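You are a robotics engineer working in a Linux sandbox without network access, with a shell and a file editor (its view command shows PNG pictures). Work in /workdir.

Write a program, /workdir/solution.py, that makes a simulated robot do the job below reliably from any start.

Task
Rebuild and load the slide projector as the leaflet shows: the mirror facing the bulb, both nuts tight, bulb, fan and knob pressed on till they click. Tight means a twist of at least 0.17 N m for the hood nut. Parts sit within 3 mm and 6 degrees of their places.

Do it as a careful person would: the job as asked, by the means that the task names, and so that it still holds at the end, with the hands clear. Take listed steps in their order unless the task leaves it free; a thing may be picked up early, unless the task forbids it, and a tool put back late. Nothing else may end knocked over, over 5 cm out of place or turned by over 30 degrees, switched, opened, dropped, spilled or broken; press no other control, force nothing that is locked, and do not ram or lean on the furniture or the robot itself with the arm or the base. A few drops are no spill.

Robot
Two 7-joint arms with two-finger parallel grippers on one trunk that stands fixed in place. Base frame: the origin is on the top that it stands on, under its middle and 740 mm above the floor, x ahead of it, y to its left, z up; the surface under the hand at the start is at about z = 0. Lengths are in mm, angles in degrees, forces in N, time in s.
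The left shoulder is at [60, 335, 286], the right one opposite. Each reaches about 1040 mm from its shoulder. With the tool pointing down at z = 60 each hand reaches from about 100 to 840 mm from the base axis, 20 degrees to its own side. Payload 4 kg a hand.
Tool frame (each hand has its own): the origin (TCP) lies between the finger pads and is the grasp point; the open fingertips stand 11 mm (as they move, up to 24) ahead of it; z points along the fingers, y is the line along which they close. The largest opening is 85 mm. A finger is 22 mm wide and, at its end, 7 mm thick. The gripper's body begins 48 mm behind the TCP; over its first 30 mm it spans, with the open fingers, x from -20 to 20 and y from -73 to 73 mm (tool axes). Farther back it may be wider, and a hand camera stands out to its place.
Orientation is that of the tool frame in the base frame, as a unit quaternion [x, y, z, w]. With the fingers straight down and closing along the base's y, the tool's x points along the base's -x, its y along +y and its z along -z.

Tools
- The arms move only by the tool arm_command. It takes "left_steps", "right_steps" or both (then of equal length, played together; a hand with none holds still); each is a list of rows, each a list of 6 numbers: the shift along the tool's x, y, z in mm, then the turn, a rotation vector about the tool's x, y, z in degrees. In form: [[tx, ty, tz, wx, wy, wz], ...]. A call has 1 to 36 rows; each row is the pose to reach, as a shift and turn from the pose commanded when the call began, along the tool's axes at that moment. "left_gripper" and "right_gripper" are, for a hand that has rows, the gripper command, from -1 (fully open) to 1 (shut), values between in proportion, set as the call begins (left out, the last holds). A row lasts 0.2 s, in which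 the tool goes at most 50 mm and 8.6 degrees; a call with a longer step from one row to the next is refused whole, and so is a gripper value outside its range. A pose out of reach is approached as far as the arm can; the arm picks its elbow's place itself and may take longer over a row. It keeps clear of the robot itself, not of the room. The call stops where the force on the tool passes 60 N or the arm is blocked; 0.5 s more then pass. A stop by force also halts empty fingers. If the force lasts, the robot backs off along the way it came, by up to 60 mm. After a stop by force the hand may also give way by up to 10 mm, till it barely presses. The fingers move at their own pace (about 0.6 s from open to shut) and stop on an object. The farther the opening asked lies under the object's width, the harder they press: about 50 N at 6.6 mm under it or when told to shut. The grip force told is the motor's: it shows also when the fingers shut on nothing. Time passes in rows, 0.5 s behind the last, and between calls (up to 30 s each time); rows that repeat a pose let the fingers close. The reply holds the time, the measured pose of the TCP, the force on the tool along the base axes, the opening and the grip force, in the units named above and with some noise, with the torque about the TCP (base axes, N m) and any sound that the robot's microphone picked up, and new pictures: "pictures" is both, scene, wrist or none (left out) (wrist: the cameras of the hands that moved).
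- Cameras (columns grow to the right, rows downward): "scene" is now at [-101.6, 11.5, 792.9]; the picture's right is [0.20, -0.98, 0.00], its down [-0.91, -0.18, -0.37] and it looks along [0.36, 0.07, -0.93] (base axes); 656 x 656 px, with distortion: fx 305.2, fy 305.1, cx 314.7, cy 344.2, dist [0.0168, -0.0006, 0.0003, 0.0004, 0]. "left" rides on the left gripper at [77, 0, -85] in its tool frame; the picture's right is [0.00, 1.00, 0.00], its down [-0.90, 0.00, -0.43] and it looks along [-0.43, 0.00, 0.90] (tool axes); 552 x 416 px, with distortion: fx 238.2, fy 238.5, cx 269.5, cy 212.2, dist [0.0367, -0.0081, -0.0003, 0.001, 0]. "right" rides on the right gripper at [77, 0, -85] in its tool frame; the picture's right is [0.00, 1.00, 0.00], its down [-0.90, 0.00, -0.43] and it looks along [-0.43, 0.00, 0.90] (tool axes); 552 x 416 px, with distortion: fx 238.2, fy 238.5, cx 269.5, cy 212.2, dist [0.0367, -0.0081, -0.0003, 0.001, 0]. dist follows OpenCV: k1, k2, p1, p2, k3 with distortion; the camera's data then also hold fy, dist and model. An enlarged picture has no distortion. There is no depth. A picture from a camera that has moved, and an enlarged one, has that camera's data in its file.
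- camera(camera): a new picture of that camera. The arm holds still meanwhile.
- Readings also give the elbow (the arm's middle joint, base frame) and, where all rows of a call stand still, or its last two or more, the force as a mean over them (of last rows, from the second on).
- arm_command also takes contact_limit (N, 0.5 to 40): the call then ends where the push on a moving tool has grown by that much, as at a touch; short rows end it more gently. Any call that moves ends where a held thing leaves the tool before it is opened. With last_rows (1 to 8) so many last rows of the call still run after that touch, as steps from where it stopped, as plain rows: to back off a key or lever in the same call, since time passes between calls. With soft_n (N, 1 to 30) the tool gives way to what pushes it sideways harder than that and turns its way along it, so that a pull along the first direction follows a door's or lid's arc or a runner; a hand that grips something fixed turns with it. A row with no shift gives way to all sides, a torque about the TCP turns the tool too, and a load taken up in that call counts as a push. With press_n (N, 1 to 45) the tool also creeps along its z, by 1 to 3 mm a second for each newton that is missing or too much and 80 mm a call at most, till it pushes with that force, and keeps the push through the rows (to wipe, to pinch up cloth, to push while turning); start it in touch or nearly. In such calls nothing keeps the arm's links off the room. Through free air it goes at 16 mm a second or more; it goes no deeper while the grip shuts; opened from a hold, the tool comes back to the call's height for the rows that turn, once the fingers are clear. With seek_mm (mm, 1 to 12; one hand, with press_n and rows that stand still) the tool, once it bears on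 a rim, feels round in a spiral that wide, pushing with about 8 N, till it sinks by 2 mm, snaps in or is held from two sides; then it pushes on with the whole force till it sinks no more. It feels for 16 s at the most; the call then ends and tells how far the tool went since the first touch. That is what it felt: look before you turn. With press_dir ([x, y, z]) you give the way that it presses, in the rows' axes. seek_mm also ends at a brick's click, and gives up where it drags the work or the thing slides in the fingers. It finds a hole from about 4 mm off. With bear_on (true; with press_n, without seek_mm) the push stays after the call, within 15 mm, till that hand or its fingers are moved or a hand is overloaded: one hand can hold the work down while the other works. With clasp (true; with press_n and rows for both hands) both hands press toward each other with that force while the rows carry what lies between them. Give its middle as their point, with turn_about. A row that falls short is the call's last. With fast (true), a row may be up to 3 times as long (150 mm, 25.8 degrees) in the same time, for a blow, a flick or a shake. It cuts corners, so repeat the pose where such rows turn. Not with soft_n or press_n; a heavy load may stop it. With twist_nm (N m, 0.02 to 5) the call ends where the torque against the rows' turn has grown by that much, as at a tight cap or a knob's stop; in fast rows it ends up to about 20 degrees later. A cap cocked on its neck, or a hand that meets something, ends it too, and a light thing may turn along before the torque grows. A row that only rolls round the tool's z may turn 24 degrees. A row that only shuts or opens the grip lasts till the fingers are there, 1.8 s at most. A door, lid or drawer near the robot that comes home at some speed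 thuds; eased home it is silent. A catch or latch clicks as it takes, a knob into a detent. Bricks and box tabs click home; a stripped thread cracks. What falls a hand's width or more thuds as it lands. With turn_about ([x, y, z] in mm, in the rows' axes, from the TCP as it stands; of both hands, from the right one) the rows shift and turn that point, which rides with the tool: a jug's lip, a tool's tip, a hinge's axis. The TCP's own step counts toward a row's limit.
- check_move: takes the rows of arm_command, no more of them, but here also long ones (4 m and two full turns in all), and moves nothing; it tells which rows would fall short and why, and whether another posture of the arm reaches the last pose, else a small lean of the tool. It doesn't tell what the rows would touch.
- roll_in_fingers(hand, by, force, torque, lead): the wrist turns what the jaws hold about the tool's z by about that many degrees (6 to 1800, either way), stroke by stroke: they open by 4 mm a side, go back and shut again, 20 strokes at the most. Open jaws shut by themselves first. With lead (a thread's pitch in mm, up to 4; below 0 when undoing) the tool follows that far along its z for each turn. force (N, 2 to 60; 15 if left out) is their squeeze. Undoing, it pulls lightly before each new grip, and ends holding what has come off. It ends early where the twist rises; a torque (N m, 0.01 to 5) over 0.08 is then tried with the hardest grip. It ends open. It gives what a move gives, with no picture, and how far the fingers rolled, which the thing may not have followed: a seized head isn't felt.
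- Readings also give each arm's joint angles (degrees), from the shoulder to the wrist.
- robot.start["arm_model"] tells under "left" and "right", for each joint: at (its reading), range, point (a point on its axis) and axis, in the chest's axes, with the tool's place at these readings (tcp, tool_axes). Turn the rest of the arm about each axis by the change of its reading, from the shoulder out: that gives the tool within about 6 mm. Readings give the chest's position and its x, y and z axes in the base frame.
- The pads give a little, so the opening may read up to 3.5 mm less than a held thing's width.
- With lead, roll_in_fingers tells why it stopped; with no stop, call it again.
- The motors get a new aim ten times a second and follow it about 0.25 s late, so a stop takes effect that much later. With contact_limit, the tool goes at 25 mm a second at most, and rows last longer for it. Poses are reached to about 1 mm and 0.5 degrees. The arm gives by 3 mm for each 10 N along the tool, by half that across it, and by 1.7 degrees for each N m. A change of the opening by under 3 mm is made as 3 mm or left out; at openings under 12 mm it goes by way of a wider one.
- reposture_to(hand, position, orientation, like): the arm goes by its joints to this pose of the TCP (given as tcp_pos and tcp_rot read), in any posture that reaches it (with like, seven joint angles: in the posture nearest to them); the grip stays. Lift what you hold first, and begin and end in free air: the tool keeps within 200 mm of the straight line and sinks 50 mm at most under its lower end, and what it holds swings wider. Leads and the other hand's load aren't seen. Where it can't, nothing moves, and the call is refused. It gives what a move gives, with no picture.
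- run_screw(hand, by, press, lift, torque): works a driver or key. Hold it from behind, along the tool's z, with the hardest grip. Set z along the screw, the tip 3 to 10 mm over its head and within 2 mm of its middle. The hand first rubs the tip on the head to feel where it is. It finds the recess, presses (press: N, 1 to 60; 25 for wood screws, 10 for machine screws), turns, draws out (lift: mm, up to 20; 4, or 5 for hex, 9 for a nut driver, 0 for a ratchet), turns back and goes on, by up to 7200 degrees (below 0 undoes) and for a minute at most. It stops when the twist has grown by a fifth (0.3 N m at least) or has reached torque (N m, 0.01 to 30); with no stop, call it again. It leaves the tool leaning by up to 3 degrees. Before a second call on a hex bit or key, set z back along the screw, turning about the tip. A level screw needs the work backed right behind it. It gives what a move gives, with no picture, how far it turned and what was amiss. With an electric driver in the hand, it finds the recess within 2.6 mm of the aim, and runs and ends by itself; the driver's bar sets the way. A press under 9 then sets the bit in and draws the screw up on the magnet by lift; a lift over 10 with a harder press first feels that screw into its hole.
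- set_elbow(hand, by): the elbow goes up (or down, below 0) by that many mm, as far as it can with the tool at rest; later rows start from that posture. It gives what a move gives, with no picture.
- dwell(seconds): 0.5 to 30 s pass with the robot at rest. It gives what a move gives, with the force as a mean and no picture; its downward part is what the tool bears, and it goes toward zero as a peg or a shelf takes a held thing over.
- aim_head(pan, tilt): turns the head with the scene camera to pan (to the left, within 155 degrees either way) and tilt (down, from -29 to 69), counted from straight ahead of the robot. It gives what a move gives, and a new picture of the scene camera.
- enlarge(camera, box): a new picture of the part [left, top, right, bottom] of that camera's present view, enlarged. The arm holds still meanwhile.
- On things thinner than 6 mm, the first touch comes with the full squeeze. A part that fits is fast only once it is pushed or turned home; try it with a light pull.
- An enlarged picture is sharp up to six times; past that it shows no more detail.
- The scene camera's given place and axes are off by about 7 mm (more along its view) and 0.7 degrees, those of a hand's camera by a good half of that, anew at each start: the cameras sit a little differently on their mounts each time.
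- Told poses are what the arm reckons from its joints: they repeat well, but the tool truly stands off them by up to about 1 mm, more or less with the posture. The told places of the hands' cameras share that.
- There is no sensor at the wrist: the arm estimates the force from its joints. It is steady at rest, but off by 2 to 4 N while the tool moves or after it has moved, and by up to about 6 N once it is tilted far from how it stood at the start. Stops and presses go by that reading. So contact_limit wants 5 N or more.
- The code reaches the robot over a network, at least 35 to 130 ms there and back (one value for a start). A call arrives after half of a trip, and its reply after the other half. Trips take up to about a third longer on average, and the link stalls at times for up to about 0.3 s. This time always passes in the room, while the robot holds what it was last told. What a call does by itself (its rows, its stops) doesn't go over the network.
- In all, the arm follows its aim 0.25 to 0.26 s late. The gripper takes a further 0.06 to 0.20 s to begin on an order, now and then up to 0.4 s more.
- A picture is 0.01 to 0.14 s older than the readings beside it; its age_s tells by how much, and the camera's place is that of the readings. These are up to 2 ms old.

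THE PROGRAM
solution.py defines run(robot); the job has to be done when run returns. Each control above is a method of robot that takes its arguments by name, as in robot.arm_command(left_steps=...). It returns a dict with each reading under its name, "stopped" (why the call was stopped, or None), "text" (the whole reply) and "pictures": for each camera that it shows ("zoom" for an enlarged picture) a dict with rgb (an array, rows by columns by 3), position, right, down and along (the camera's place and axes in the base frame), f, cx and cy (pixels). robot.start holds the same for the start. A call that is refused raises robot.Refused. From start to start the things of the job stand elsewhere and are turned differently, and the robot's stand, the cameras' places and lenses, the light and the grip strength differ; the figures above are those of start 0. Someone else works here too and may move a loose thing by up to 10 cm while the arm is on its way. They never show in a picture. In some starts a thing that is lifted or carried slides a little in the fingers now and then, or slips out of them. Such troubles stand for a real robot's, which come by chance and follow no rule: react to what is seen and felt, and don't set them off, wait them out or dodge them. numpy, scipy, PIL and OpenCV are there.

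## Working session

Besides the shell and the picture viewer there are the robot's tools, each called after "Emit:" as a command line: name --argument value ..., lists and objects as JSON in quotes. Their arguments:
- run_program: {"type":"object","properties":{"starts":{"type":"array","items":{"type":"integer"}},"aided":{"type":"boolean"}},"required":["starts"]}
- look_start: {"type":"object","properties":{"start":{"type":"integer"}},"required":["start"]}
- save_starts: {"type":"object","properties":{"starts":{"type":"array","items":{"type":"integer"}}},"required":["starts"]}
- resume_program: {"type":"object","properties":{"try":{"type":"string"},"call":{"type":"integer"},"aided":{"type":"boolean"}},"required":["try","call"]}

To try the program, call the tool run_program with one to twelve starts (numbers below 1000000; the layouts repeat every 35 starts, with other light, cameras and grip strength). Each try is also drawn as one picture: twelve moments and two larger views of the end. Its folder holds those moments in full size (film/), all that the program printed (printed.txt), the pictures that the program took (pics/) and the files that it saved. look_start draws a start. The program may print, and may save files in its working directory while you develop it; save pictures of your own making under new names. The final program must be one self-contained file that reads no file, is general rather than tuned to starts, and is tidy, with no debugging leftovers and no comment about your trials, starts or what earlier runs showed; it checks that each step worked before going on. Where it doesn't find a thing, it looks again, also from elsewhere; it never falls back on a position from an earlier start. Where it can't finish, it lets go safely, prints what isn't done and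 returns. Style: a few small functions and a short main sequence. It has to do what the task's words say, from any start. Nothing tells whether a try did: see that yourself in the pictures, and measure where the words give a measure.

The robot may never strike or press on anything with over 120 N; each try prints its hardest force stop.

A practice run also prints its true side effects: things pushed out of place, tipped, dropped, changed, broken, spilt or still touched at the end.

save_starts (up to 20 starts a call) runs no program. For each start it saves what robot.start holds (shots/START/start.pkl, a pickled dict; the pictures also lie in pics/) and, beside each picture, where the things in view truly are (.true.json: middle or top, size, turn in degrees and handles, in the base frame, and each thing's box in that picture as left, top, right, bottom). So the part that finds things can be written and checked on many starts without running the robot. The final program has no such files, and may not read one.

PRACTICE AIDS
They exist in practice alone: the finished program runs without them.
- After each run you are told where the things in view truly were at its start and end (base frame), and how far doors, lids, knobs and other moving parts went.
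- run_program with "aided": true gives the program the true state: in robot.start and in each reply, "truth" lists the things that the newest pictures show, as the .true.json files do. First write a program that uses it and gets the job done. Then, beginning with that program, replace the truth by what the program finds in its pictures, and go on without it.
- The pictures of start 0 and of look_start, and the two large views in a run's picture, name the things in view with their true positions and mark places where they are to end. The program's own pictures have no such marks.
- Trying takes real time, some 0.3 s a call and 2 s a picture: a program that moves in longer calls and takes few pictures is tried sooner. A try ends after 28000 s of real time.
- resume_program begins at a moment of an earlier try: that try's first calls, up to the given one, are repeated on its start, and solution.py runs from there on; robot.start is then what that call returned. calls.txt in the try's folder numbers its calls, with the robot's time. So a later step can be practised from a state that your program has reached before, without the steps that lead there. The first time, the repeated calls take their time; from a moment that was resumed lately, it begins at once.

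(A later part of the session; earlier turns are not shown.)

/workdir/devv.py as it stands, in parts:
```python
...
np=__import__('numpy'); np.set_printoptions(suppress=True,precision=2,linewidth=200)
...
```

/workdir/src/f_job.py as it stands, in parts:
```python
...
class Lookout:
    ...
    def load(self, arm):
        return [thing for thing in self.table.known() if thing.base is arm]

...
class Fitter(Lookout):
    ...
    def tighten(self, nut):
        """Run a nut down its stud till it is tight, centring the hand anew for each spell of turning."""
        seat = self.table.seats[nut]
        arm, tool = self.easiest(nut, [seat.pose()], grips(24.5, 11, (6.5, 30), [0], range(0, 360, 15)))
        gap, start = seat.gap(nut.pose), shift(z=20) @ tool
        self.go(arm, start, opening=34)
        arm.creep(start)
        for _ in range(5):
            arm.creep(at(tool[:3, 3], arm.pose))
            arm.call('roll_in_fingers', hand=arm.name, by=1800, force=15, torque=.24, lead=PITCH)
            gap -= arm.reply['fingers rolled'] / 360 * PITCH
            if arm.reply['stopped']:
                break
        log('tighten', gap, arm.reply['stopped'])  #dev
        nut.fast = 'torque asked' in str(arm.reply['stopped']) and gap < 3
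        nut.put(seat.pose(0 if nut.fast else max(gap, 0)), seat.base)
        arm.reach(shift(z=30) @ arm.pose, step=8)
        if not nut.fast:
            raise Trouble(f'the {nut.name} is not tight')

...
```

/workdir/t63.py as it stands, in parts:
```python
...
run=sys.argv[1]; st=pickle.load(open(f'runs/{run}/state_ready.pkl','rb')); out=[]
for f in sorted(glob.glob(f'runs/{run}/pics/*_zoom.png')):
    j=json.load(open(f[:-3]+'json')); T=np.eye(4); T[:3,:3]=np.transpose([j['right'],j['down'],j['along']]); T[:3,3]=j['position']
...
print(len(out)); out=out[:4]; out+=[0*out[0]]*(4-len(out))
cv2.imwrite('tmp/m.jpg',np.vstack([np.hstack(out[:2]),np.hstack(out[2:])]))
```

View /workdir/tmp/m34.jpg

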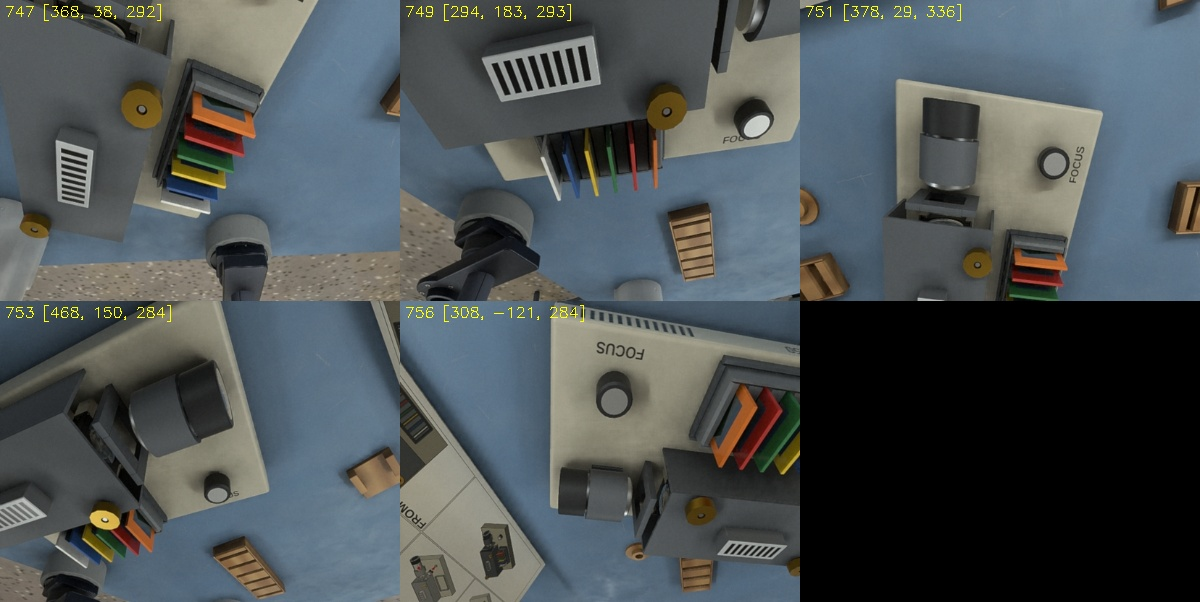

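View /workdir/tmp/m34b.jpg

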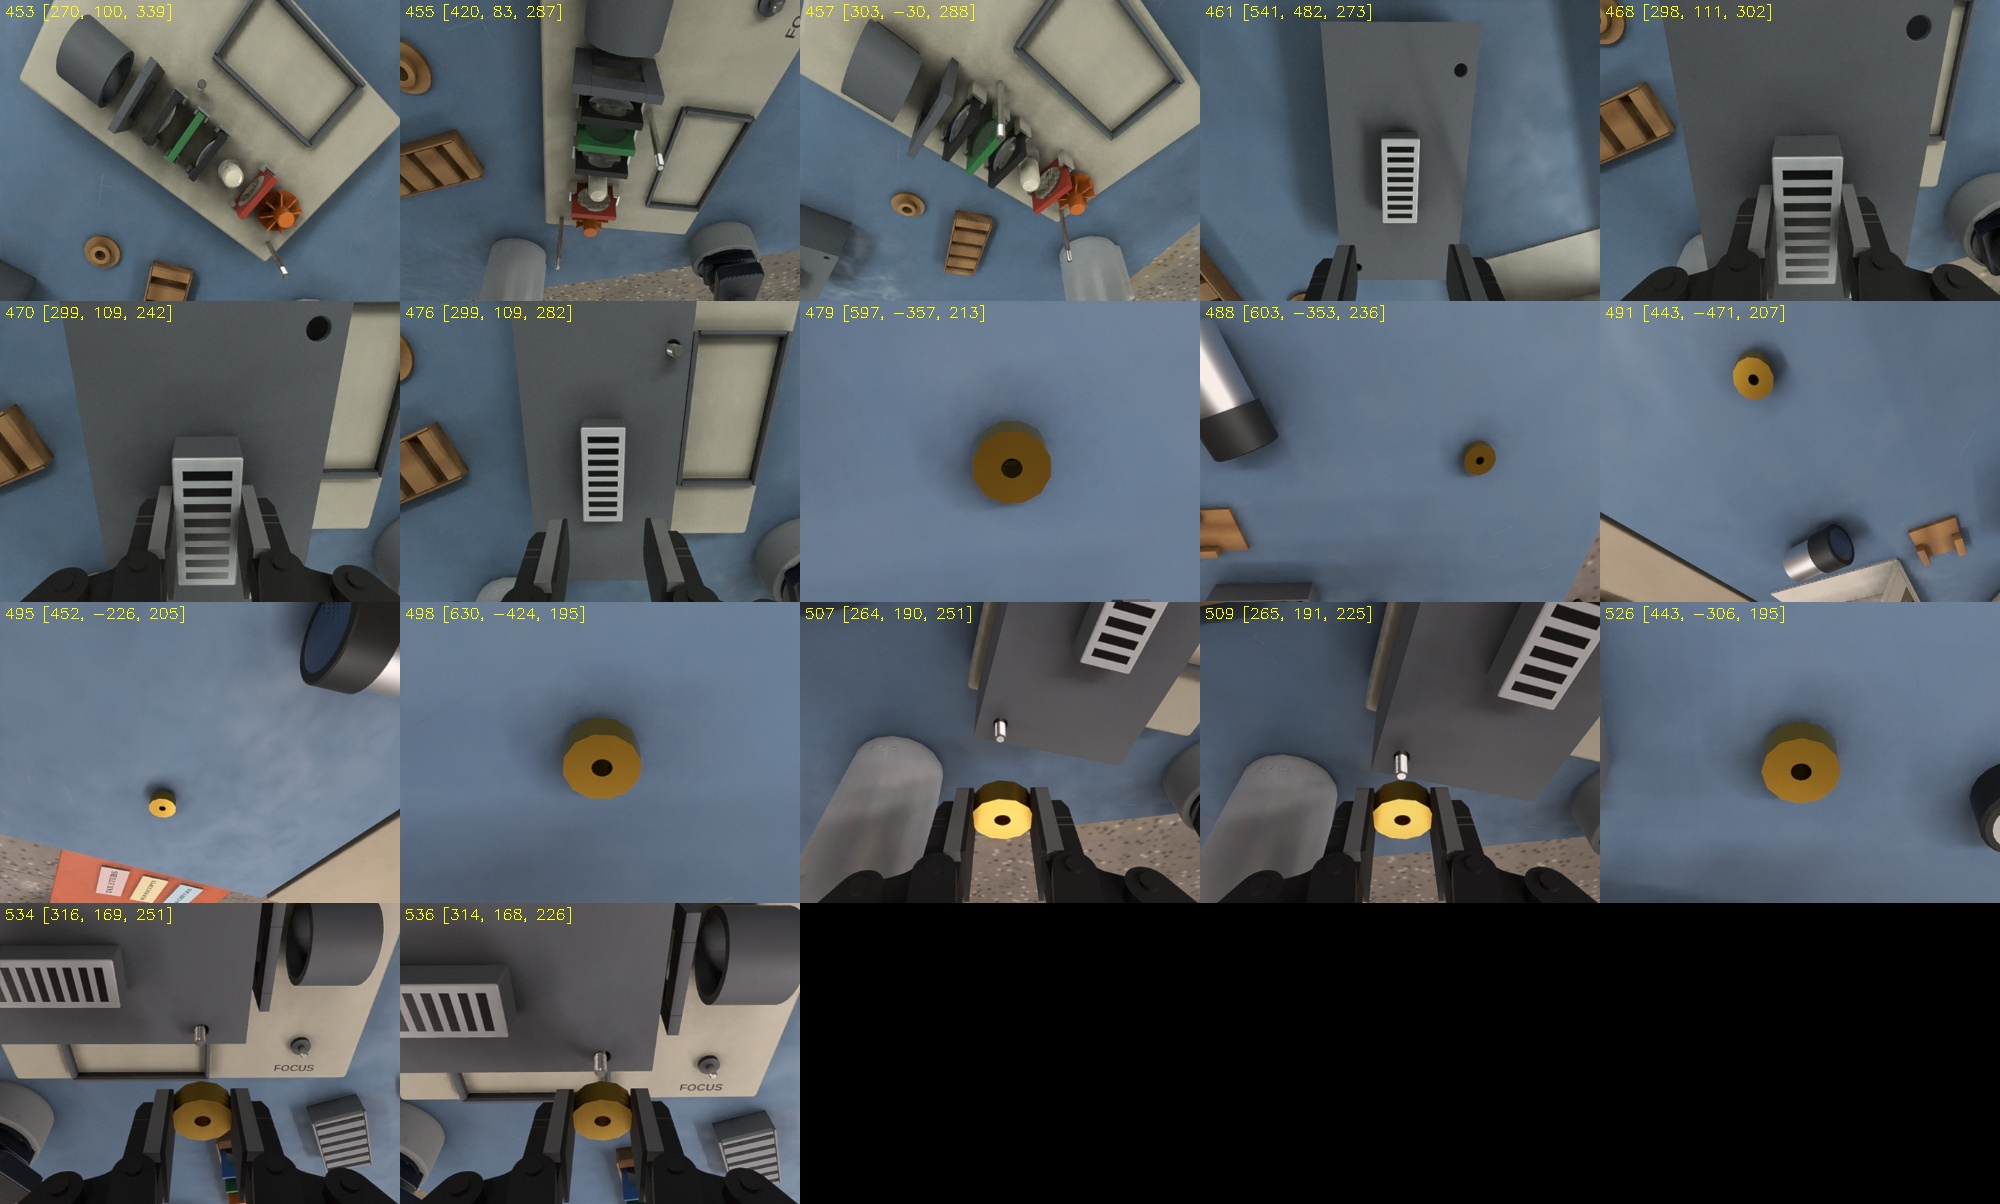

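```bash
cd /workdir && cat > endsheet.py <<'EOF'
import sys,glob,os,cv2,numpy as np,json,re
rows=[]
for run in sys.argv[1:]:
    fs=sorted(glob.glob(f'runs/{run}/pics/*_zoom.png'),key=lambda f:int(os.path.basename(f).split('_')[0]))
    # last picture with much orange fan + green filter before the hood: choose by the greyest run
    def grey(f):
        im=cv2.imread(f); h=cv2.cvtColor(im,cv2.COLOR_BGR2HSV); c=h[h.shape[0]//3:,h.shape[1]//3:2*h.shape[1]//3]
        return c
    calls=[l.split() for l in open(f'runs/{run}/calls.txt')]
    first_roll=[i for i,l in enumerate(calls) if l[-1]=='roll_in_fingers'][0]
    n_before=sum(1 for l in calls[:first_roll] if l[-1]=='enlarge')
    zs=fs[:n_before]
    # walk back to the last three wide views
    sel=[]
    for f in zs[::-1]:
        j=json.load(open(f[:-3]+'json')); im=cv2.imread(f); h=cv2.cvtColor(im,cv2.COLOR_BGR2HSV)
        g=((h[...,0]>45)&(h[...,0]<85)&(h[...,1]>90)&(h[...,2]>40)).mean(); o=((h[...,0]>4)&(h[...,0]<14)&(h[...,1]>190)).mean()
        r=(((h[...,0]<4)|(h[...,0]>174))&(h[...,1]>130)).mean()
        if g>.001 and o>.001 and r>.001: sel.append(f)
        if len(sel)==2: break
    sel=sel[::-1]+[fs[-6],fs[-5],fs[-2]]
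    ims=[]
    for f in sel:
        im=cv2.resize(cv2.imread(f),(400,301)); cv2.putText(im,run[-8:]+' '+os.path.basename(f).split('_')[0],(4,16),0,.5,(0,255,255),1); ims.append(im)
    ims+=[0*ims[0]]*(5-len(ims)); rows.append(np.hstack(ims))
cv2.imwrite('tmp/m.jpg',np.vstack(rows))
EOF
python3 endsheet.py 046_start30 046_start31 046_start32 046_start33; python3 leaf.py 046_start30 046_start31 046_start32 046_start33 046_start34
```

```text
(no output)
```

View /workdir/tmp/m.jpg

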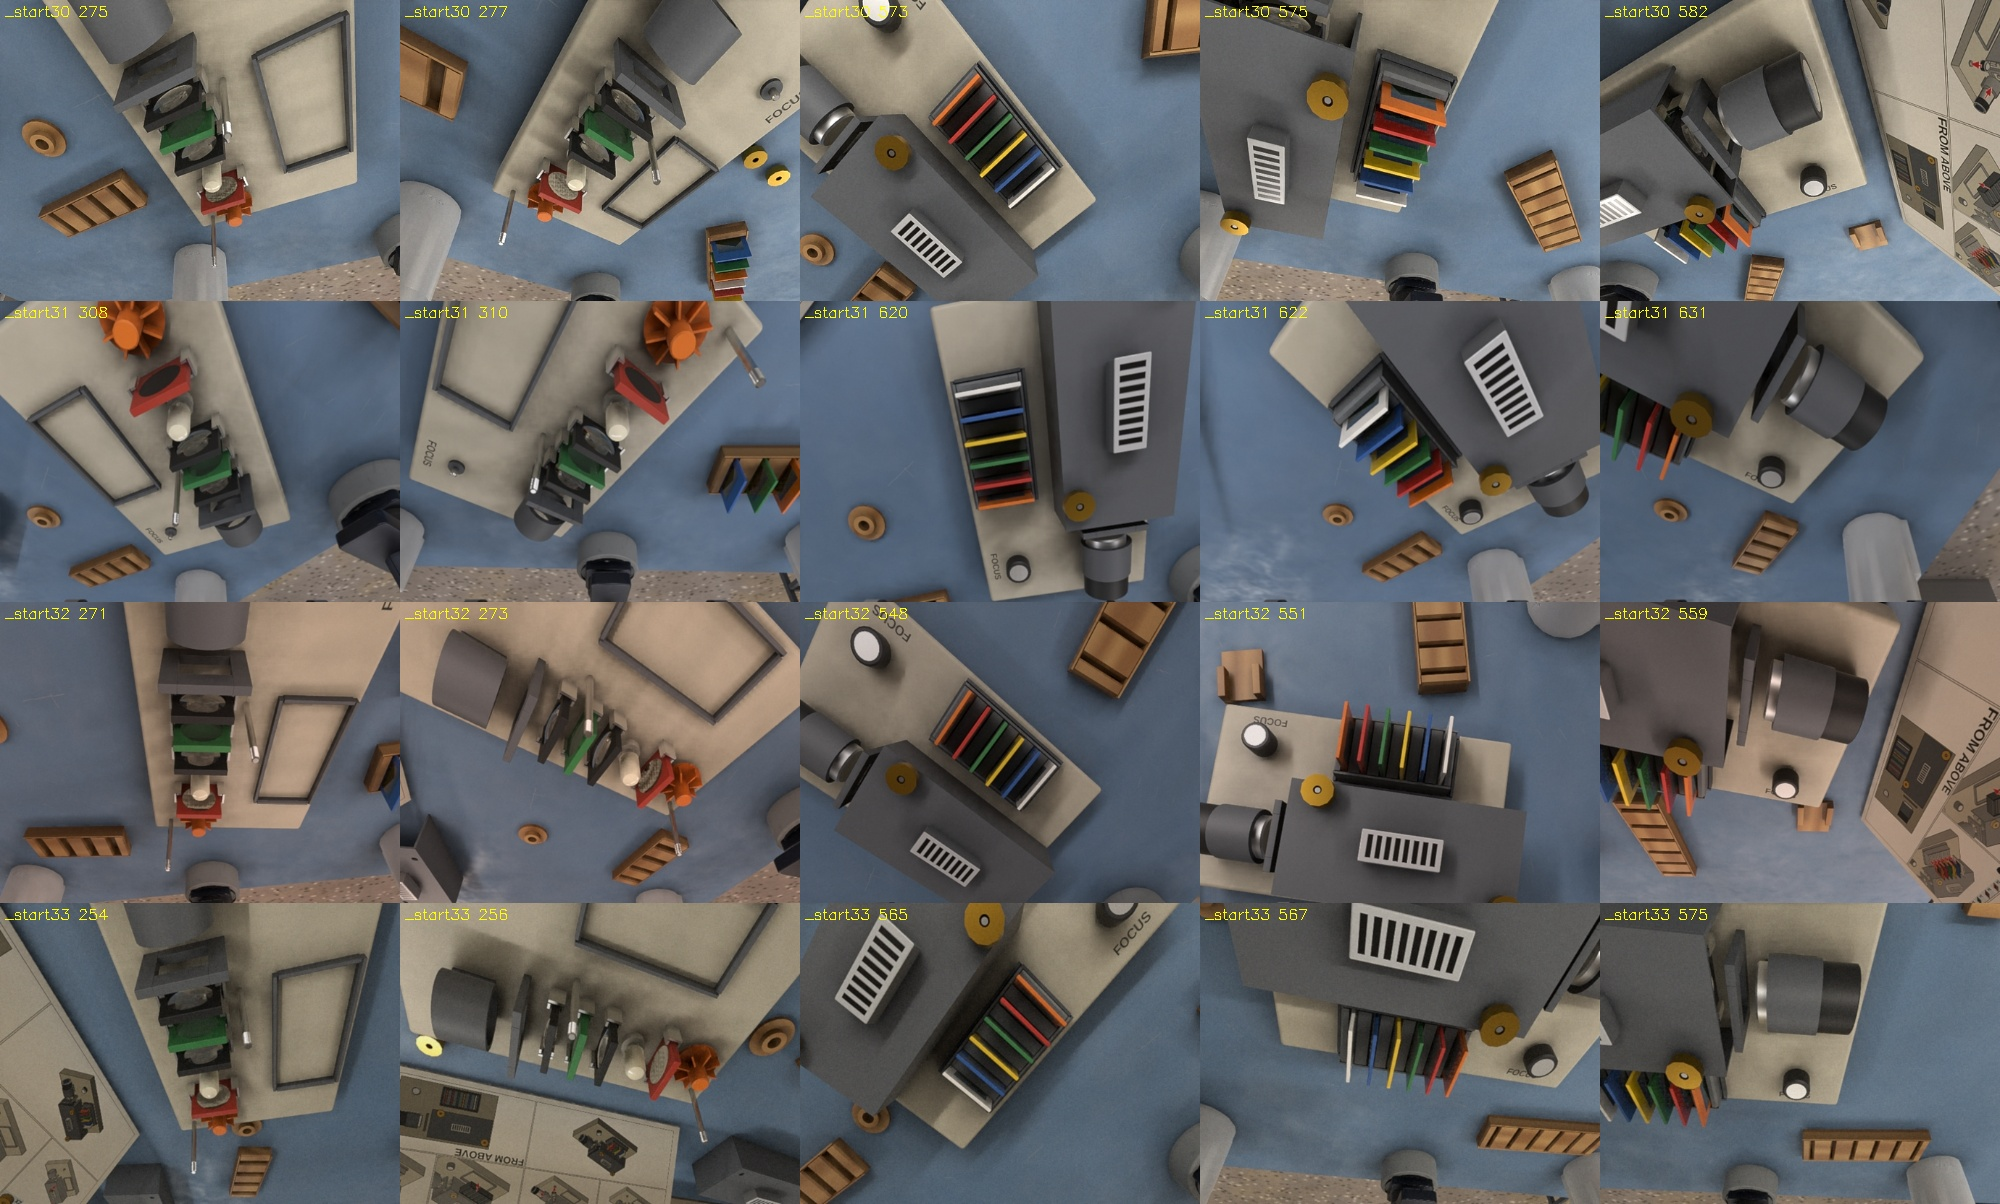

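View /workdir/tmp/leaf.jpg

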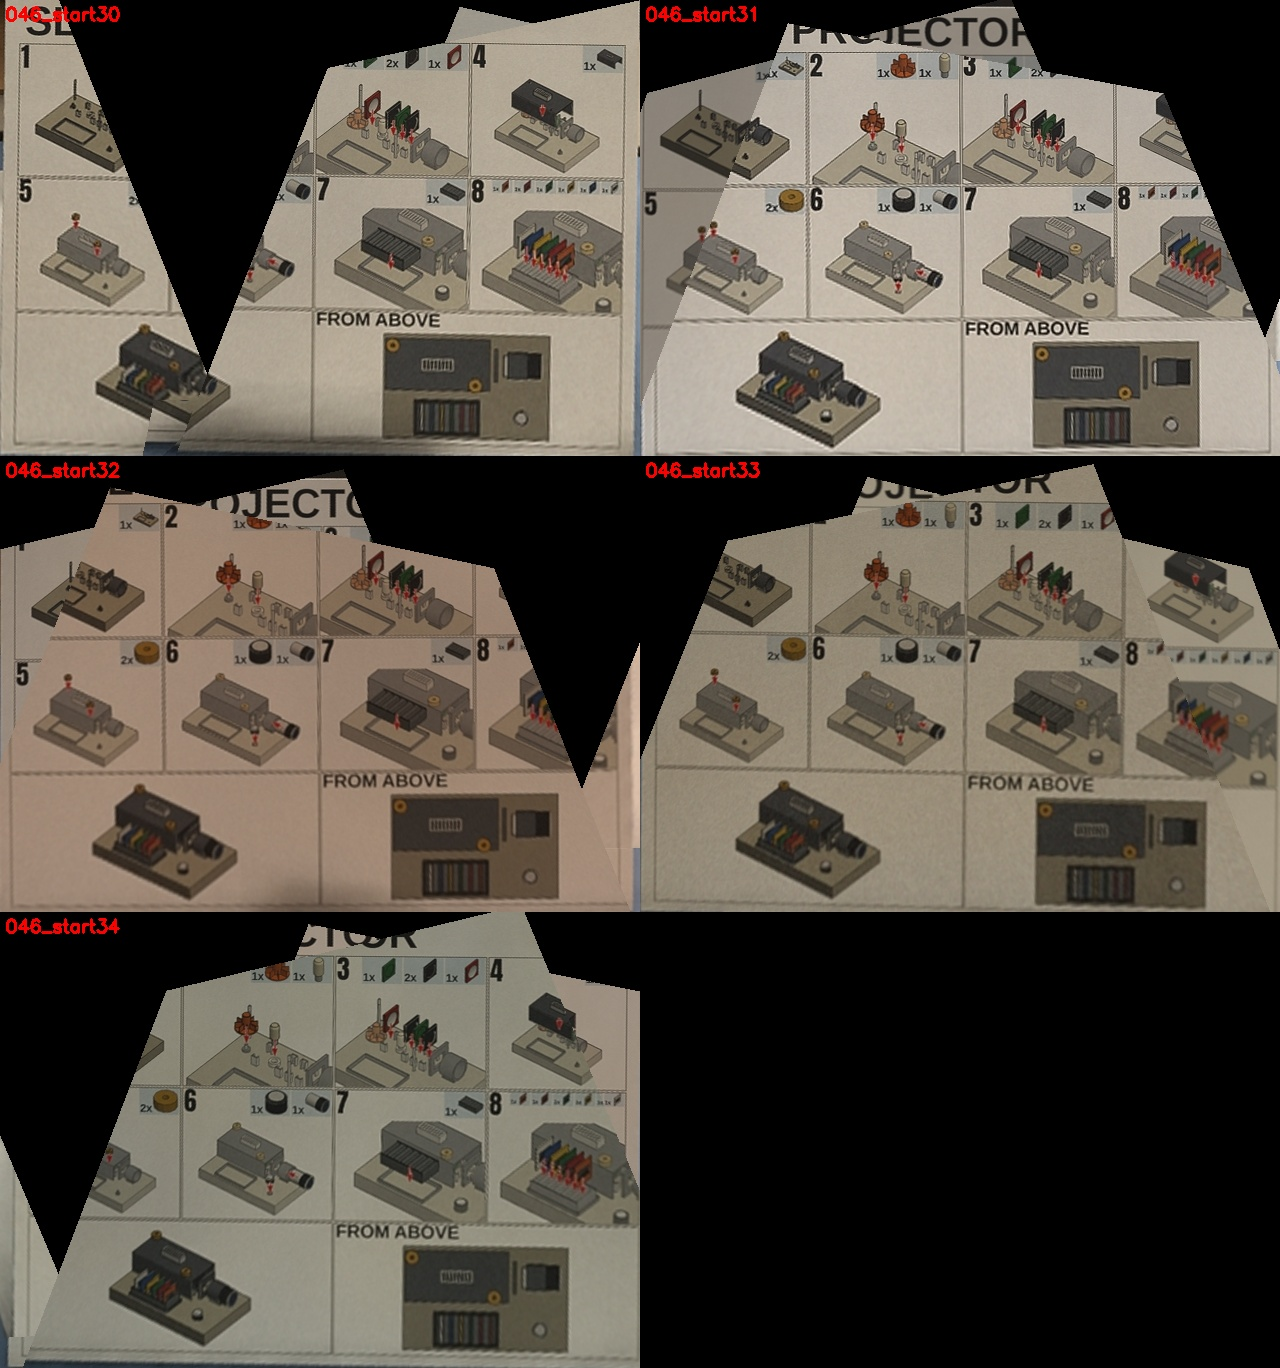

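```bash
cd /workdir; grep -n -i "lens" src/b_shapes.py src/d_things.py | cut -c1-220; sed -n 500,560p runs/046_start34/calls.txt | awk '{printf "%s:%s:%s ", $1,$2,$4}'
```

```text
src/b_shapes.py:139:LENS = lathe([(0, -35), (18.5, -35), (20, -33.5), (20, 9), (23.45, 9), (23.45, 34), (22.45, 35), (17.8, 35), (0, 35)],
src/d_things.py:138:LENS_GRIPS = grips(46.9, 10, (12, 34), both_ways(35, 50, 65, 78, 90, 102, 115, 130, 145))
src/d_things.py:162:        self.lens = Thing('lens', LENS, LENS_GRIPS, [shift(z=22.9) @ turn(y=85.3)], ROUND, pace=12)
src/d_things.py:171:                      Thing('stand', STAND, spins=ROUND), self.fan, self.lens, self.bulb, *self.nuts, self.knob]
src/d_things.py:185:            self.lens: Seat(body, shift(100.2, AXIS, 65) @ ALONG_X, 44, out=(1, 0, 0), short=16, force=8, finish='slide'),
500:1605.1:arm_command 501:1605.2:enlarge 502:1608.5:arm_command 503:1609.5:arm_command 504:1611.5:arm_command 505:1613.1:arm_command 506:1616.1:arm_command 507:1623.5:arm_command 508:1623.6:enlarge 509:1626.3:arm_command 510:1626.4:enlarge 511:1628.3:arm_command 512:1630.2:arm_command 513:1647.8:arm_command 514:1649.6:arm_command 515:1651.6:arm_command 516:1654.1:arm_command 517:1656.7:arm_command 518:1659.9:arm_command 519:1662.1:arm_command 520:1663.9:arm_command 521:1665.3:arm_command 522:1671.0:arm_command 523:1671.1:enlarge 524:1674.1:arm_command 525:1675.8:arm_command 526:1677.8:arm_command 527:1679.2:arm_command 528:1682.0:arm_command 529:1689.2:arm_command 530:1693.8:arm_command 531:1693.9:enlarge 532:1697.5:arm_command 533:1697.6:enlarge 534:1699.5:arm_command 535:1703.7:arm_command 536:1705.3:arm_command 537:1707.3:arm_command 538:1711.1:arm_command 539:1713.9:arm_command 540:1716.5:arm_command 541:1719.1:arm_command 542:1720.5:arm_command 543:1723.9:arm_command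 544:1725.5:arm_command 545:1727.5:arm_command 546:1732.0:arm_command 547:1735.1:arm_command 548:1738.8:reposture_to 549:1746.3:arm_command 550:1746.4:enlarge 551:1750.0:arm_command 552:1751.0:arm_command 553:1752.8:arm_command 554:1754.4:arm_command 555:1757.2:arm_command 556:1760.2:arm_command 557:1763.0:arm_command 558:1763.1:enlarge 559:1768.0:arm_command 560:1768.2:enlarge 
```

```bash
cd /workdir && cat src/e_arms.py
```

```text
# ---------------------------------------------------------------- the arms

class Arm:
    """One arm, with its gripper and its camera."""

    def __init__(self, robot, name, side):
        self.robot, self.name, self.side, self.eye, self.mat = robot, name, side, CAMERA, None
        self.rest = at([300, 600 * side, 400], down(180 + 48 * side))
        self.clicks, self.barred = 0, []
        self.read(robot.start)

    def read(self, reply):
        position, rotation, self.opening, self.angles = (
            np.array(reply[f'{self.name}_{key}']) for key in ('tcp_pos', 'tcp_rot', 'opening', 'joint angles'))
        self.pose, self.reply = shift(*position), reply
        self.pose[:3, :3] = Rotation.from_quat(rotation).as_matrix()
        self.clicks += any(line.startswith('heard') and ('snap' in line or 'click' in line) for line in reply['text'].splitlines())

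    def call(self, control, **arguments):
        try:
            self.read(getattr(self.robot, control)(**arguments))
        except self.robot.Refused as refusal:
            raise Trouble(f'{control} was refused: {refusal}')

    def reposture(self, pose):
        self.call('reposture_to', hand=self.name, position=pose[:3, 3].tolist(), like=joints(self.side, pose).clip(-170, 170).tolist(),
                  orientation=Rotation.from_matrix(pose[:3, :3]).as_quat().tolist())

    def rows(self, rows, opening=None, **options):
        """Play rows. Gives the reason if they were stopped."""
        if opening is not None:
            options[f'{self.name}_gripper'] = float(np.clip(1 - opening / 42.5, -1, 1))
        self.call('arm_command', **{f'{self.name}_steps': np.array(rows).tolist()}, **options)
        if 'left the tool' in str(self.reply['stopped']):
            raise Trouble('it slipped out of the fingers')
        return self.reply['stopped']

    def move(self, *poses, step=45, **options):
        """Go through poses on straight lines, sinking slowly near the table. Gives the reason if the arm stopped on the way."""
        path = [self.pose]
        for pose in poses:
            start, way = path[-1], untwist(inv(path[-1]) @ pose)
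            count = int(max(norm(way[:3]) / step, norm(way[3:]) / 8, (start - pose)[2, 3] / 12 * (pose[2, 3] < 220))) + 1
            path += [start @ twist(way * (i + 1) / count) for i in range(count)]
        for i in range(1, len(path), 35):
            rows = [untwist(inv(self.pose) @ pose) for pose in path[i:i + 35]]
            if self.rows(rows + rows[-1:], **options):
                return self.reply['stopped']
            if self.off(path[i:i + 35][-1]) > 8:
                self.barred.append(path[-1])
                return 'it fell short'

    def off(self, pose):
        """How far the tool is from pose, in mm or degrees."""
        return abs(untwist(inv(pose) @ self.pose)).max()

    def reach(self, *poses, **options):
        """Like move, where nothing should be in the way."""
        reason = self.move(*poses, **options)
        if reason:
            raise Trouble(f'the {self.name} arm did not get there: {reason}')

    def creep(self, *poses):
        """Like reach, slowly, among things."""
        self.reach(*poses, step=8, contact_limit=10)

    def feel(self, pose, force, step=2):
        """Go toward pose in one call, till the push has grown by force. Tells whether it did."""
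        return self.move(pose, step=max(step, norm(pose[:3, 3] - self.pose[:3, 3]) / 34), contact_limit=force)

    def seek(self, way):
        """Feel round for the hole under a part that bears on a rim, and push it in along way. Tells whether it sank."""
        return 'it sank' in str(self.rows([np.zeros(6)] * 2, press_n=11, seek_mm=4, press_dir=(way @ self.pose[:3, :3]).tolist()))

    def grip(self, opening):
        self.rows([np.zeros(6)] * 3, opening)

    def raise_elbow(self):
        sag = UPPER_ARM * np.diff(np.cos(np.radians([self.angles[1], joints(self.side, self.pose)[1]])))[0]
        if sag > 25:
            self.call('set_elbow', hand=self.name, by=float(sag - 4))

    def route(self, goal, relief, points, step):
        """Poses that take points of the hand straight up, then low over all things to goal, or as near above it as is clear."""
        def clear(T):
            return T[2, 3] + max(15 - relief.clearance(apply(T, points), 15), 0)

        ends = [at([*T[:2, 3], clear(T)], T) for T in (self.pose, goal)]
        angles = np.array([joints(self.side, T)[4:] for T in ends])
        angles[0, 2] += 360 * round((self.angles[6] - angles[0, 2]) / 360)
        x, y, z = (np.array(ends)[:, :3, 3] - shoulder(self.side)).T
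        count = 3 * int(max(1.15 * norm(np.diff([x, y, z])) / step, np.ptp(angles, axis=0).max() / 7)) + 4
        angles = np.linspace(*angles.clip([-90, 12, -170], [90, 114, 170]), count)
        heading, radius, z = np.linspace(*np.c_[np.arctan2(y, x), np.hypot(x, y), z], count).T
        sweep = np.linspace(-.5, .5, count) * min(np.ptp(heading), 2.5)
        radius = np.maximum(radius * np.cos(sweep[0]) / np.cos(sweep), np.minimum(radius, 330))
        places, end = np.c_[radius * np.cos(heading), radius * np.sin(heading), z] + shoulder(self.side), ends[1][:3, 3]
        for _ in range(3):
            heights = maximum_filter1d([clear(tool_at(self.side, *pair)) for pair in zip(places, angles)], 7)
            places[:, 2] = np.minimum(np.maximum.accumulate(heights), np.maximum.accumulate(heights[::-1])[::-1])
            last = tool_at(self.side, end, angles[-1])
            end = end + [0, 0, clear(last) - last[2, 3]]
        path = [tool_at(self.side, *pair) for pair in (*zip(places[::3], angles[::3]), (end, angles[-1]))]
        return np.array_split([ends[0], *path], int(np.ptp(angles, axis=0).max() / 60) + 1)

    def swing(self, goal, relief, load=(), step=45, **options):
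        """Follow the route to goal, piece by piece, since the elbow sinks aside as the wrist turns."""
        points = np.vstack([hand_points(int(max(self.opening, options.get('opening', 0)))), *load])
        for piece in self.route(goal, relief, points, step):
            self.raise_elbow()
            way = [self.pose, *piece]
            reason = self.move(*piece, step=step, **options)
            if reason:
                self.move(*way[max(np.argmin([self.off(pose) for pose in way]) - 1, 0)::-1], step=step)
                raise Trouble(f'the {self.name} arm did not get there: {reason}')
        self.raise_elbow()

    def twisted(self, limit):
        """Whether the upper arm or the wrist has wound away from its usual posture by more than limit."""
        return abs(self.angles - joints(self.side, self.pose))[[2, 4, 5, 6]].max() > limit

    def park(self, relief):
        """Go to the resting place, into the usual posture; by the joints, from higher up, if there is no other way."""
        if self.off(self.rest) > 20:
            try:
                self.swing(self.rest, relief)
            except Trouble:
                self.move(at([*self.pose[:2, 3], 350], self.pose))
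        if self.off(self.rest) > 20 or self.twisted(45):
            self.reposture(self.rest)

    def enlarge(self, box):
        return Picture(self.robot.enlarge(camera=self.name, box=[int(side) for side in box])['pictures']['zoom'], self)

    def look(self, points):
        """An enlarged picture that shows these points."""
        seen = apply(inv(self.pose @ self.eye), points)
        pixels = seen[:, :2] / np.maximum(seen[:, 2:], 1) * 238 + [270, 212]
        size = np.array([552, 416])
        half = size / 2 * np.clip((np.ptp(pixels, axis=0) / size).max() + .08, .25, .8)
        middle = np.clip((pixels.min(0) + pixels.max(0)) / 2, half, size - half)
        return self.enlarge([*(middle - half), *(middle + half)])

    def strain(self, tool, opening, relief):
        """How awkward it is to lower the hand to this pose; infinite where it can't be done."""
        if abs(tool[2, 1]) > .6 or tool[2, 2] > -.35 or tool[2, 3] - abs(tool[2, 1]) * opening / 2 < 0:
            return np.inf
        own, hand = shoulder(self.side)[:2], np.linspace(*apply(tool, [[0, 0, -HAND], [0, 0, -90]])[:, :2], 10)
        links, camera = np.r_[np.linspace(own, hand[0], 30), hand], apply(tool, [[45, 0, -100]])[:, :2]
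        room = min(norm(links - MAST, axis=1).min() - 85, norm(hand - own, axis=1).min() - 120,
                   norm(np.r_[links, links - 100 * tool[:2, 2], camera] - own * [1, -1], axis=1).min() - 125)
        if room < -25 or not 252 < norm(wrist(self.side, tool)) < 727:
            return np.inf
        points = apply(tool, hand_points(int(opening)))
        tight = sum(relief.clearance(points, margin) < -1.5 for margin in relief.MARGINS)
        if tight == len(relief.MARGINS):
            return np.inf
        raised = shift(z=max(60, 30 - relief.clearance(points, 19))) @ tool
        spans = [norm(wrist(self.side, T)) for T in (tool, raised)]
        swivel, bend, roll = np.transpose([joints(self.side, T)[4:] for T in (tool, raised)])
        bent = (np.sin(np.radians(bend)) * np.cos(np.radians(swivel))).min()
        if max(spans) > 727 or bent < .1 or bend.max() > 114:
            return np.inf
        lean = np.degrees(np.arccos(min(-tool[2, 2], 1)))
        failures = sum(norm((tool - pose)[:3] / [1.2, 1.2, 1.2, 200]) < 1 for pose in self.barred)
        return ((0, .5, 1.5, 4, 8)[tight] + lean / 40 + lean ** 2 / 900 + 12 * abs(tool[2, 1]) + 5 * failures
                + max(abs(roll[0]) - 100, 0) / 15 + abs(roll[0]) / 200 + 30 * (abs(roll).max() > 166) + 12 * max(.35 - bent, 0)
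                + max(60 - room, 0) / 15 + max(-room, 0) / 2 + max(280 - min(spans), 0) / 30 + max(max(spans) - 680, 0) / 30)
```

```bash
cd /workdir && cat src/z_dev.py; cat x1.py; for k in 98 129 130 145 154 156; do echo "== $k"; W=200 ./lg 045_start$k "plan lens" | grep -i "lens\|slide " | grep -v "white\|blue\|yellow\|green\|red \|orange" | cut -c1-190 | head -14; done
```

```text
# ---------------------------------------------------------------- dev harness
import pickle, time, traceback, os, re
np.set_printoptions(suppress=True, precision=2, linewidth=200)
_LOG = open('log.txt', 'w')
_N = {'calls': 0, 'pics': 0}


def _fmt(a):
    if isinstance(a, np.ndarray) and a.shape == (4, 4): return str(untwist(a).round(1))
    if isinstance(a, (float, np.floating)): return f'{a:.2f}'
    return str(a)


def log(*a, picture=None, pictures=(), shape=None, pose=None):
    tag = ''
    pictures = [picture] if picture is not None else pictures
    if len(pictures):
        _N['pics'] += 1
        os.makedirs('dbg', exist_ok=True)
        name = f"dbg/{_N['pics']:03d}_{a[0]}_{str(a[1]).replace(' ', '_')[:20] if isinstance(a[1], str) else ''}"
        ims = []
        for p in pictures:
            k = 1.5 if len(pictures) == 1 else 1
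            im = cv2.resize(p.raw[..., ::-1], None, fx=k, fy=k, interpolation=cv2.INTER_CUBIC)
            if shape is not None:
                pts, _ = outline(p, shape, p.view @ pose)
                for q in (p.pixels(apply(p.view @ pose, pts)) + .5) * k - .5:
                    cv2.circle(im, (int(q[0] * 16), int(q[1] * 16)), int(8 * k), (255, 0, 255), -1, cv2.LINE_AA, 4)
            ims.append(cv2.resize(im, (int(552 * k), int(416 * k))))
        ims += [0 * ims[0]] * (-len(ims) % 3 if len(ims) > 1 else 0)
        cv2.imwrite(name + '.jpg', np.vstack([np.hstack(ims[i:i + 3]) for i in range(0, len(ims), 3)]))
        pickle.dump(dict(pics=[(p.data, p.tool, p.arm.name, p.opening) for p in pictures], pose=pose, state=_state(_N['bench']), truth=_N.get('truth')), open(name + '.pkl', 'wb'))
        tag = f"[{_N['pics']}]"
    print(*map(_fmt, a), tag, file=_LOG, flush=True)


_init = Picture.__init__
def _init2(self, data, arm):
    _init(self, data, arm); self.raw = data['rgb']; self.data = data; self.opening = arm.opening
Picture.__init__ = _init2


class Spy:
    def __init__(self, robot, calls=0):
        self.robot, self.start, self.Refused = robot, robot.start, robot.Refused
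        _N['calls'] = calls

    def __getattr__(self, name):
        def call(**k):
            _N['calls'] += 1
            r = getattr(self.robot, name)(**k)
            if r.get('truth'): _N['truth'] = r['truth']
            if name != 'enlarge':
                h = k.get('hand') or ('left' if 'left_steps' in k else 'right')
                opts = {a: b for a, b in k.items() if not a.endswith('steps') and a not in ('hand', 'position', 'orientation', 'like')}
                rows = k.get(h + '_steps')
                extra = [l for l in r['text'].split('\n') if not re.match(r'(t|left_[\w ]+|right_[\w ]+|chest \w+|head pan, tilt):', l) and 'joints allow' not in l]
                print(f"   #{_N['calls']} t={r.get('t')} {name} {h} {len(rows) if rows else ''} {np.round(rows[-1], 1) if rows else ''} {opts or ''} -> {r.get(h + '_tcp_pos')} F{r.get(h + '_force')} o{r.get(h + '_opening')} q{np.round(r.get(h + '_joint angles', [])).astype(int)} {extra or ''}", file=_LOG, flush=True)
            return r
        return call


_NAMES = {'rear condenser': 'condenser', 'front condenser': 'condenser', 'rear nut': 'nut', 'front nut': 'nut', 'heat filter': 'filter', 'lens': 'projection', 'hood': 'lamp hood', 'bulb': 'projector bulb', 'magazine': 'slide magazine'}
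def truth(part, arm):
    key = _NAMES.get(part.name, part.name.replace(' slide', ' photo'))
    mid = apply(part.pose, (part.shape.corners.min(0) + part.shape.corners.max(0)) / 2)
    c = [t for t in _N.get('truth') or [] if key in t['name']]
    if c:
        t = min(c, key=lambda t: norm(mid - t['centre']))
        log('truth', 'err(tool)', (t['centre'] - mid) @ arm.pose[:3, :3], 'tilt', t.get('tilt'), 'mine', np.degrees(np.arccos(np.clip(part.pose[2, 2], -1, 1))))


def _things(table):
    return [*table.loose, *table.optics, *table.slides]


def _state(bench):
    t = bench.table
    return dict(things={x.name: (getattr(x.base, 'name', None), x.local) for x in _things(t)}, low=getattr(t, 'low', None), high=getattr(t, 'high', None),
                arms={a.name: (a.eye, a.mat, a.pose) for a in bench.arms}, calls=_N['calls'], v2=True, fast=[x.name for x in _things(t) if x.fast])


def checkpoint(bench, label):
    pickle.dump(_state(bench), open(f'state_{label}.pkl', 'wb'))
    log('==== checkpoint', label, 'call', _N['calls'], 'cpu', time.process_time())


def restore(bench, state):
    t = bench.table
    by = {x.name: x for x in (*_things(t), *bench.arms)}
    for name, (base, local) in state['things'].items():
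        by[name].base, by[name].local, by[name].fast = by.get(base), local, name in state['fast']
    for a in bench.arms:
        a.eye, a.mat = state['arms'][a.name][:2]
    t.low, t.high = state['low'], state['high']
    t.mat = union(patch(25, 25, 'mat').moved(shift(*corner + [25, 25, -1])) for corner in grid(t.low - 10, t.high - 20, 50).reshape(-1, 3))
    _N['calls'] = state['calls']
RESUME = None
DROPS = 0
_Fitter = Fitter
class Fitter(_Fitter):
    def __init__(self, robot):
        super().__init__(Spy(robot)); _N['bench'] = self
        self.dice = np.random.default_rng(int(abs(robot.start['left_tcp_pos'][0]) * 10 + abs(robot.start['right_tcp_pos'][1]) * 1000)); self.dropped = set()

    def get_ready(self):
        if RESUME: return restore(self, pickle.load(open(RESUME, 'rb')))
        super().get_ready(); checkpoint(self, 'ready')

    def bring_home(self, part, doubtful=()):
        n = _N['calls']
        super().bring_home(part, doubtful)
        if _N['calls'] > n: checkpoint(self, part.name.replace(' ', '_'))

    def insert(self, arm, grip, part, seat, spin):
        if self.dice.random() < DROPS and part not in self.dropped:
            self.dropped.add(part)
            a, b = arm.pose, seat.pose(seat.entry + 35) @ spin @ inv(part.local); u = self.dice.uniform(.05, 1)
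            self.go(arm, at(a[:3, 3] * (1 - u) + b[:3, 3] * u, a if u < .5 else b))
            arm.grip(min(grip.width + 20, 85)); arm.grip(0); log('DROP', part.name, u, part.pose)
            raise Trouble('it slipped out of the fingers (practice)')
        return super().insert(arm, grip, part, seat, spin)

_run = run
def run(robot):
    try: _run(robot)
    except Exception:
        log(traceback.format_exc()); checkpoint(_N['bench'], 'crash'); raise
    log('==== end', 'call', _N['calls'], 'cpu', time.process_time())
== 98
plan lens 5.09 2.02 right 15 0 
refit lens 1.10 [-0.24 0.82 0.33] [-0.01 0. -0.38] [65]
held lens 0.91 [ 0.23 -0.21 -0.08 -0.12 -0.64 -0.09] [66]
held lens 0.93 [ 0.14 0.01 -0.08 0.02 -0.01 0.09] [68]
gap lens 15.98 [-0.15 -0.53 15.98] False 
slide 15.98 -0.48 right 0.00 -0.00 
==== checkpoint lens call 366 cpu 134.93 
refit slide rack 1.10 [0.76 0.32 0.33] [ 0.02 -0.01 0.56] [82]
refit slide rack 1.10 [ 0.22 -0.07 0.16] [ 0.01 -0. -0.03] [88]
refit slide rack 1.17 [-0.45 0.47 -0.06] [ 0.01 -0. 0.08] [94]
refit slide rack 1.22 [ 0.08 -0.11 0.3 ] [-0.01 0. -0.07] [100]
refit slide rack 1.25 [-0.08 -0.04 0.1 ] [-0.02 0.01 -0.02] [106]
==== checkpoint red_slide call 526 cpu 198.55 
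refit slide rack 1.28 [0.05 0.15 0.29] [-0.03 0.01 0.03] [112]
== 129
plan lens 10.10 1.24 right 2 ('', array([150., 20., 23., -44., 77., 48.])) 
refit lens 1.34 [ 0.65 -1.91 0.51] [0.01 0. 0.38] [67]
held lens 1.02 [ 0.04 -0.05 -0.35 0.05 0.37 0.35] [68]
held lens 1.02 [-0.01 -0.04 -0.01 -0.08 0.03 0.07] [69]
gap lens 0.70 [-0.72 0.12 -0.22] False 
locate lens 1.33 2.09 [147.9 19.8 22.9 -44.4 76.8 48.2] [70]
match lens 1.33 [147.9 19.8 22.9 -44.4 76.8 48.2] 
marks lens [0.] 
plan lens 2.85 0.33 left 13 0 
refit lens 1.42 [-0.66 1.03 0.04] [-0.02 0. 0.37] [71]
held lens 1.13 [-0.16 0.11 0.15 0.1 -0.07 -0.3 ] [72]
held lens 1.10 [-0.03 0.03 0. 0.09 -0.28 -0.06] [74]
gap lens 15.72 [ 0.5 -0.45 15.72] False 
slide 15.72 -0.55 left 0.00 -0.00 
== 130
plan lens 1.87 0.17 right 13 0 
refit lens 1.35 [-0.97 -0.19 0.22] [-0. -0.01 0.22] [75]
held lens 1.03 [ 0.02 0.06 -0.01 0.01 -0.04 0.01] [76]
held lens 0.96 [ 0.05 0.01 -0.05 0.05 0.14 0.01] [78]
gap lens 15.56 [ 0.01 -0.57 15.56] False 
slide 15.56 -1.78 right -0.00 0.00 
==== checkpoint lens call 434 cpu 143.92 
refit slide rack 1.24 [ 0.44 0.32 -0.13] [0. 0. 0.26] [88]
refit slide rack 1.26 [ 0.44 -0.22 -0.04] [ 0.02 -0. -0.04] [94]
refit slide rack 1.14 [-0.65 0.1 0.56] [-0.02 0.01 -0.19] [100]
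refit slide rack 1.32 [ 0.66 0.08 -0.32] [ 0.03 -0.01 0.13] [106]
refit slide rack 1.33 [-0.75 0.22 0.4 ] [ 0.04 -0.01 -0.06] [112]
==== checkpoint red_slide call 570 cpu 188.66 
refit slide rack 1.34 [ 0.42 -0.16 0.05] [ 0.03 -0.01 -0.15] [118]
== 145
plan lens 5.40 2.77 right 14 0 
refit lens 1.13 [ 0.5 -0.24 0.22] [-0. 0. -0.07] [65]
held lens 0.86 [ 0.1 -0.39 -0.14 -0.18 0.02 -0.06] [66]
held lens 0.84 [ 0.07 -0.03 -0.05 0. 0.03 0.05] [68]
gap lens 15.99 [-0.33 0.22 15.99] False 
slide 15.99 0.24 right 0.00 -0.00 
==== checkpoint lens call 370 cpu 120.26 
refit slide rack 1.03 [ 0.27 -0.39 -0.06] [ 0.08 0. -0.13] [76]
refit slide rack 1.28 [-0.56 0.01 -0.06] [0.01 0. 0.03] [82]
refit slide rack 1.32 [-0.23 0. 0.37] [-0.02 0.06 0.02] [88]
refit slide rack 1.11 [0.06 0.12 0.09] [-0.01 -0. -0.11] [94]
refit slide rack 1.38 [-0.12 0.01 0.45] [0.05 0.04 0.19] [100]
==== checkpoint red_slide call 489 cpu 169.71 
refit slide rack 1.31 [-0.08 -0.59 0.1 ] [0.03 0. 0.05] [106]
== 154
plan lens 1.96 1.17 right 4 0 
refit lens 1.30 [-0.47 -0.6 0.31] [ 0. -0.01 0.17] [67]
held lens 0.95 [ 0.16 0.41 -0.09 0.03 0.1 0.15] [68]
held lens 0.98 [ 0.03 -0.02 -0.02 -0.02 -0.04 -0.06] [70]
gap lens 16.74 [-0.86 -0.15 16.74] False 
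slide 16.74 1.37 right 0.00 0.00 
==== checkpoint lens call 377 cpu 126.03 
refit slide rack 1.33 [ 1.48 0.25 -0.08] [-0.06 -0.01 -0.34] [78]
refit slide rack 1.29 [-0.44 -0.06 -0.29] [ 0.01 0. -0. ] [84]
refit slide rack 1.21 [ 0.28 -0.07 0.04] [-0.04 -0. 0.04] [90]
refit slide rack 1.25 [-0.33 -0.46 0.49] [0.01 0. 0.03] [96]
refit slide rack 1.30 [0.79 0.28 0.37] [ 0.03 0. -0.16] [102]
==== checkpoint red_slide call 491 cpu 162.05 
refit slide rack 1.23 [ 0.49 -0.17 0.06] [0.03 0. 0.31] [108]
== 156
plan lens 3.11 1.84 left 5 0 
refit lens 1.21 [-0.78 -1.01 -0.36] [-0. 0.02 0.85] [63]
held lens 0.95 [-0.14 0.49 0.51 -0.14 0.12 0.44] [64]
held lens 0.97 [ 0.01 0.07 -0.01 -0.07 0.01 -0.01] [66]
gap lens 16.69 [ 0.24 0.06 16.69] False 
slide 16.69 3.43 left -0.00 0.00 
slide 3.43 3.53 right -0.00 0.00 
plan lens 3.41 1.71 right 4 0 
refit lens 0.89 [-2.26 1.6 -0.38] [-0. -0.04 -0.83] [68]
trouble lens it slipped out of the fingers [] 
locate lens 1.21 17.99 [450. -10.2 53. -84.5 107.9 -37.7] [69]
match lens 1.21 [450. -10.2 53. -84.5 107.9 -37.7] 
marks lens [0.] 
plan lens 15.63 4.98 left 16 ('', array([430., 280., 23., -66., 66., 71.])) 
```

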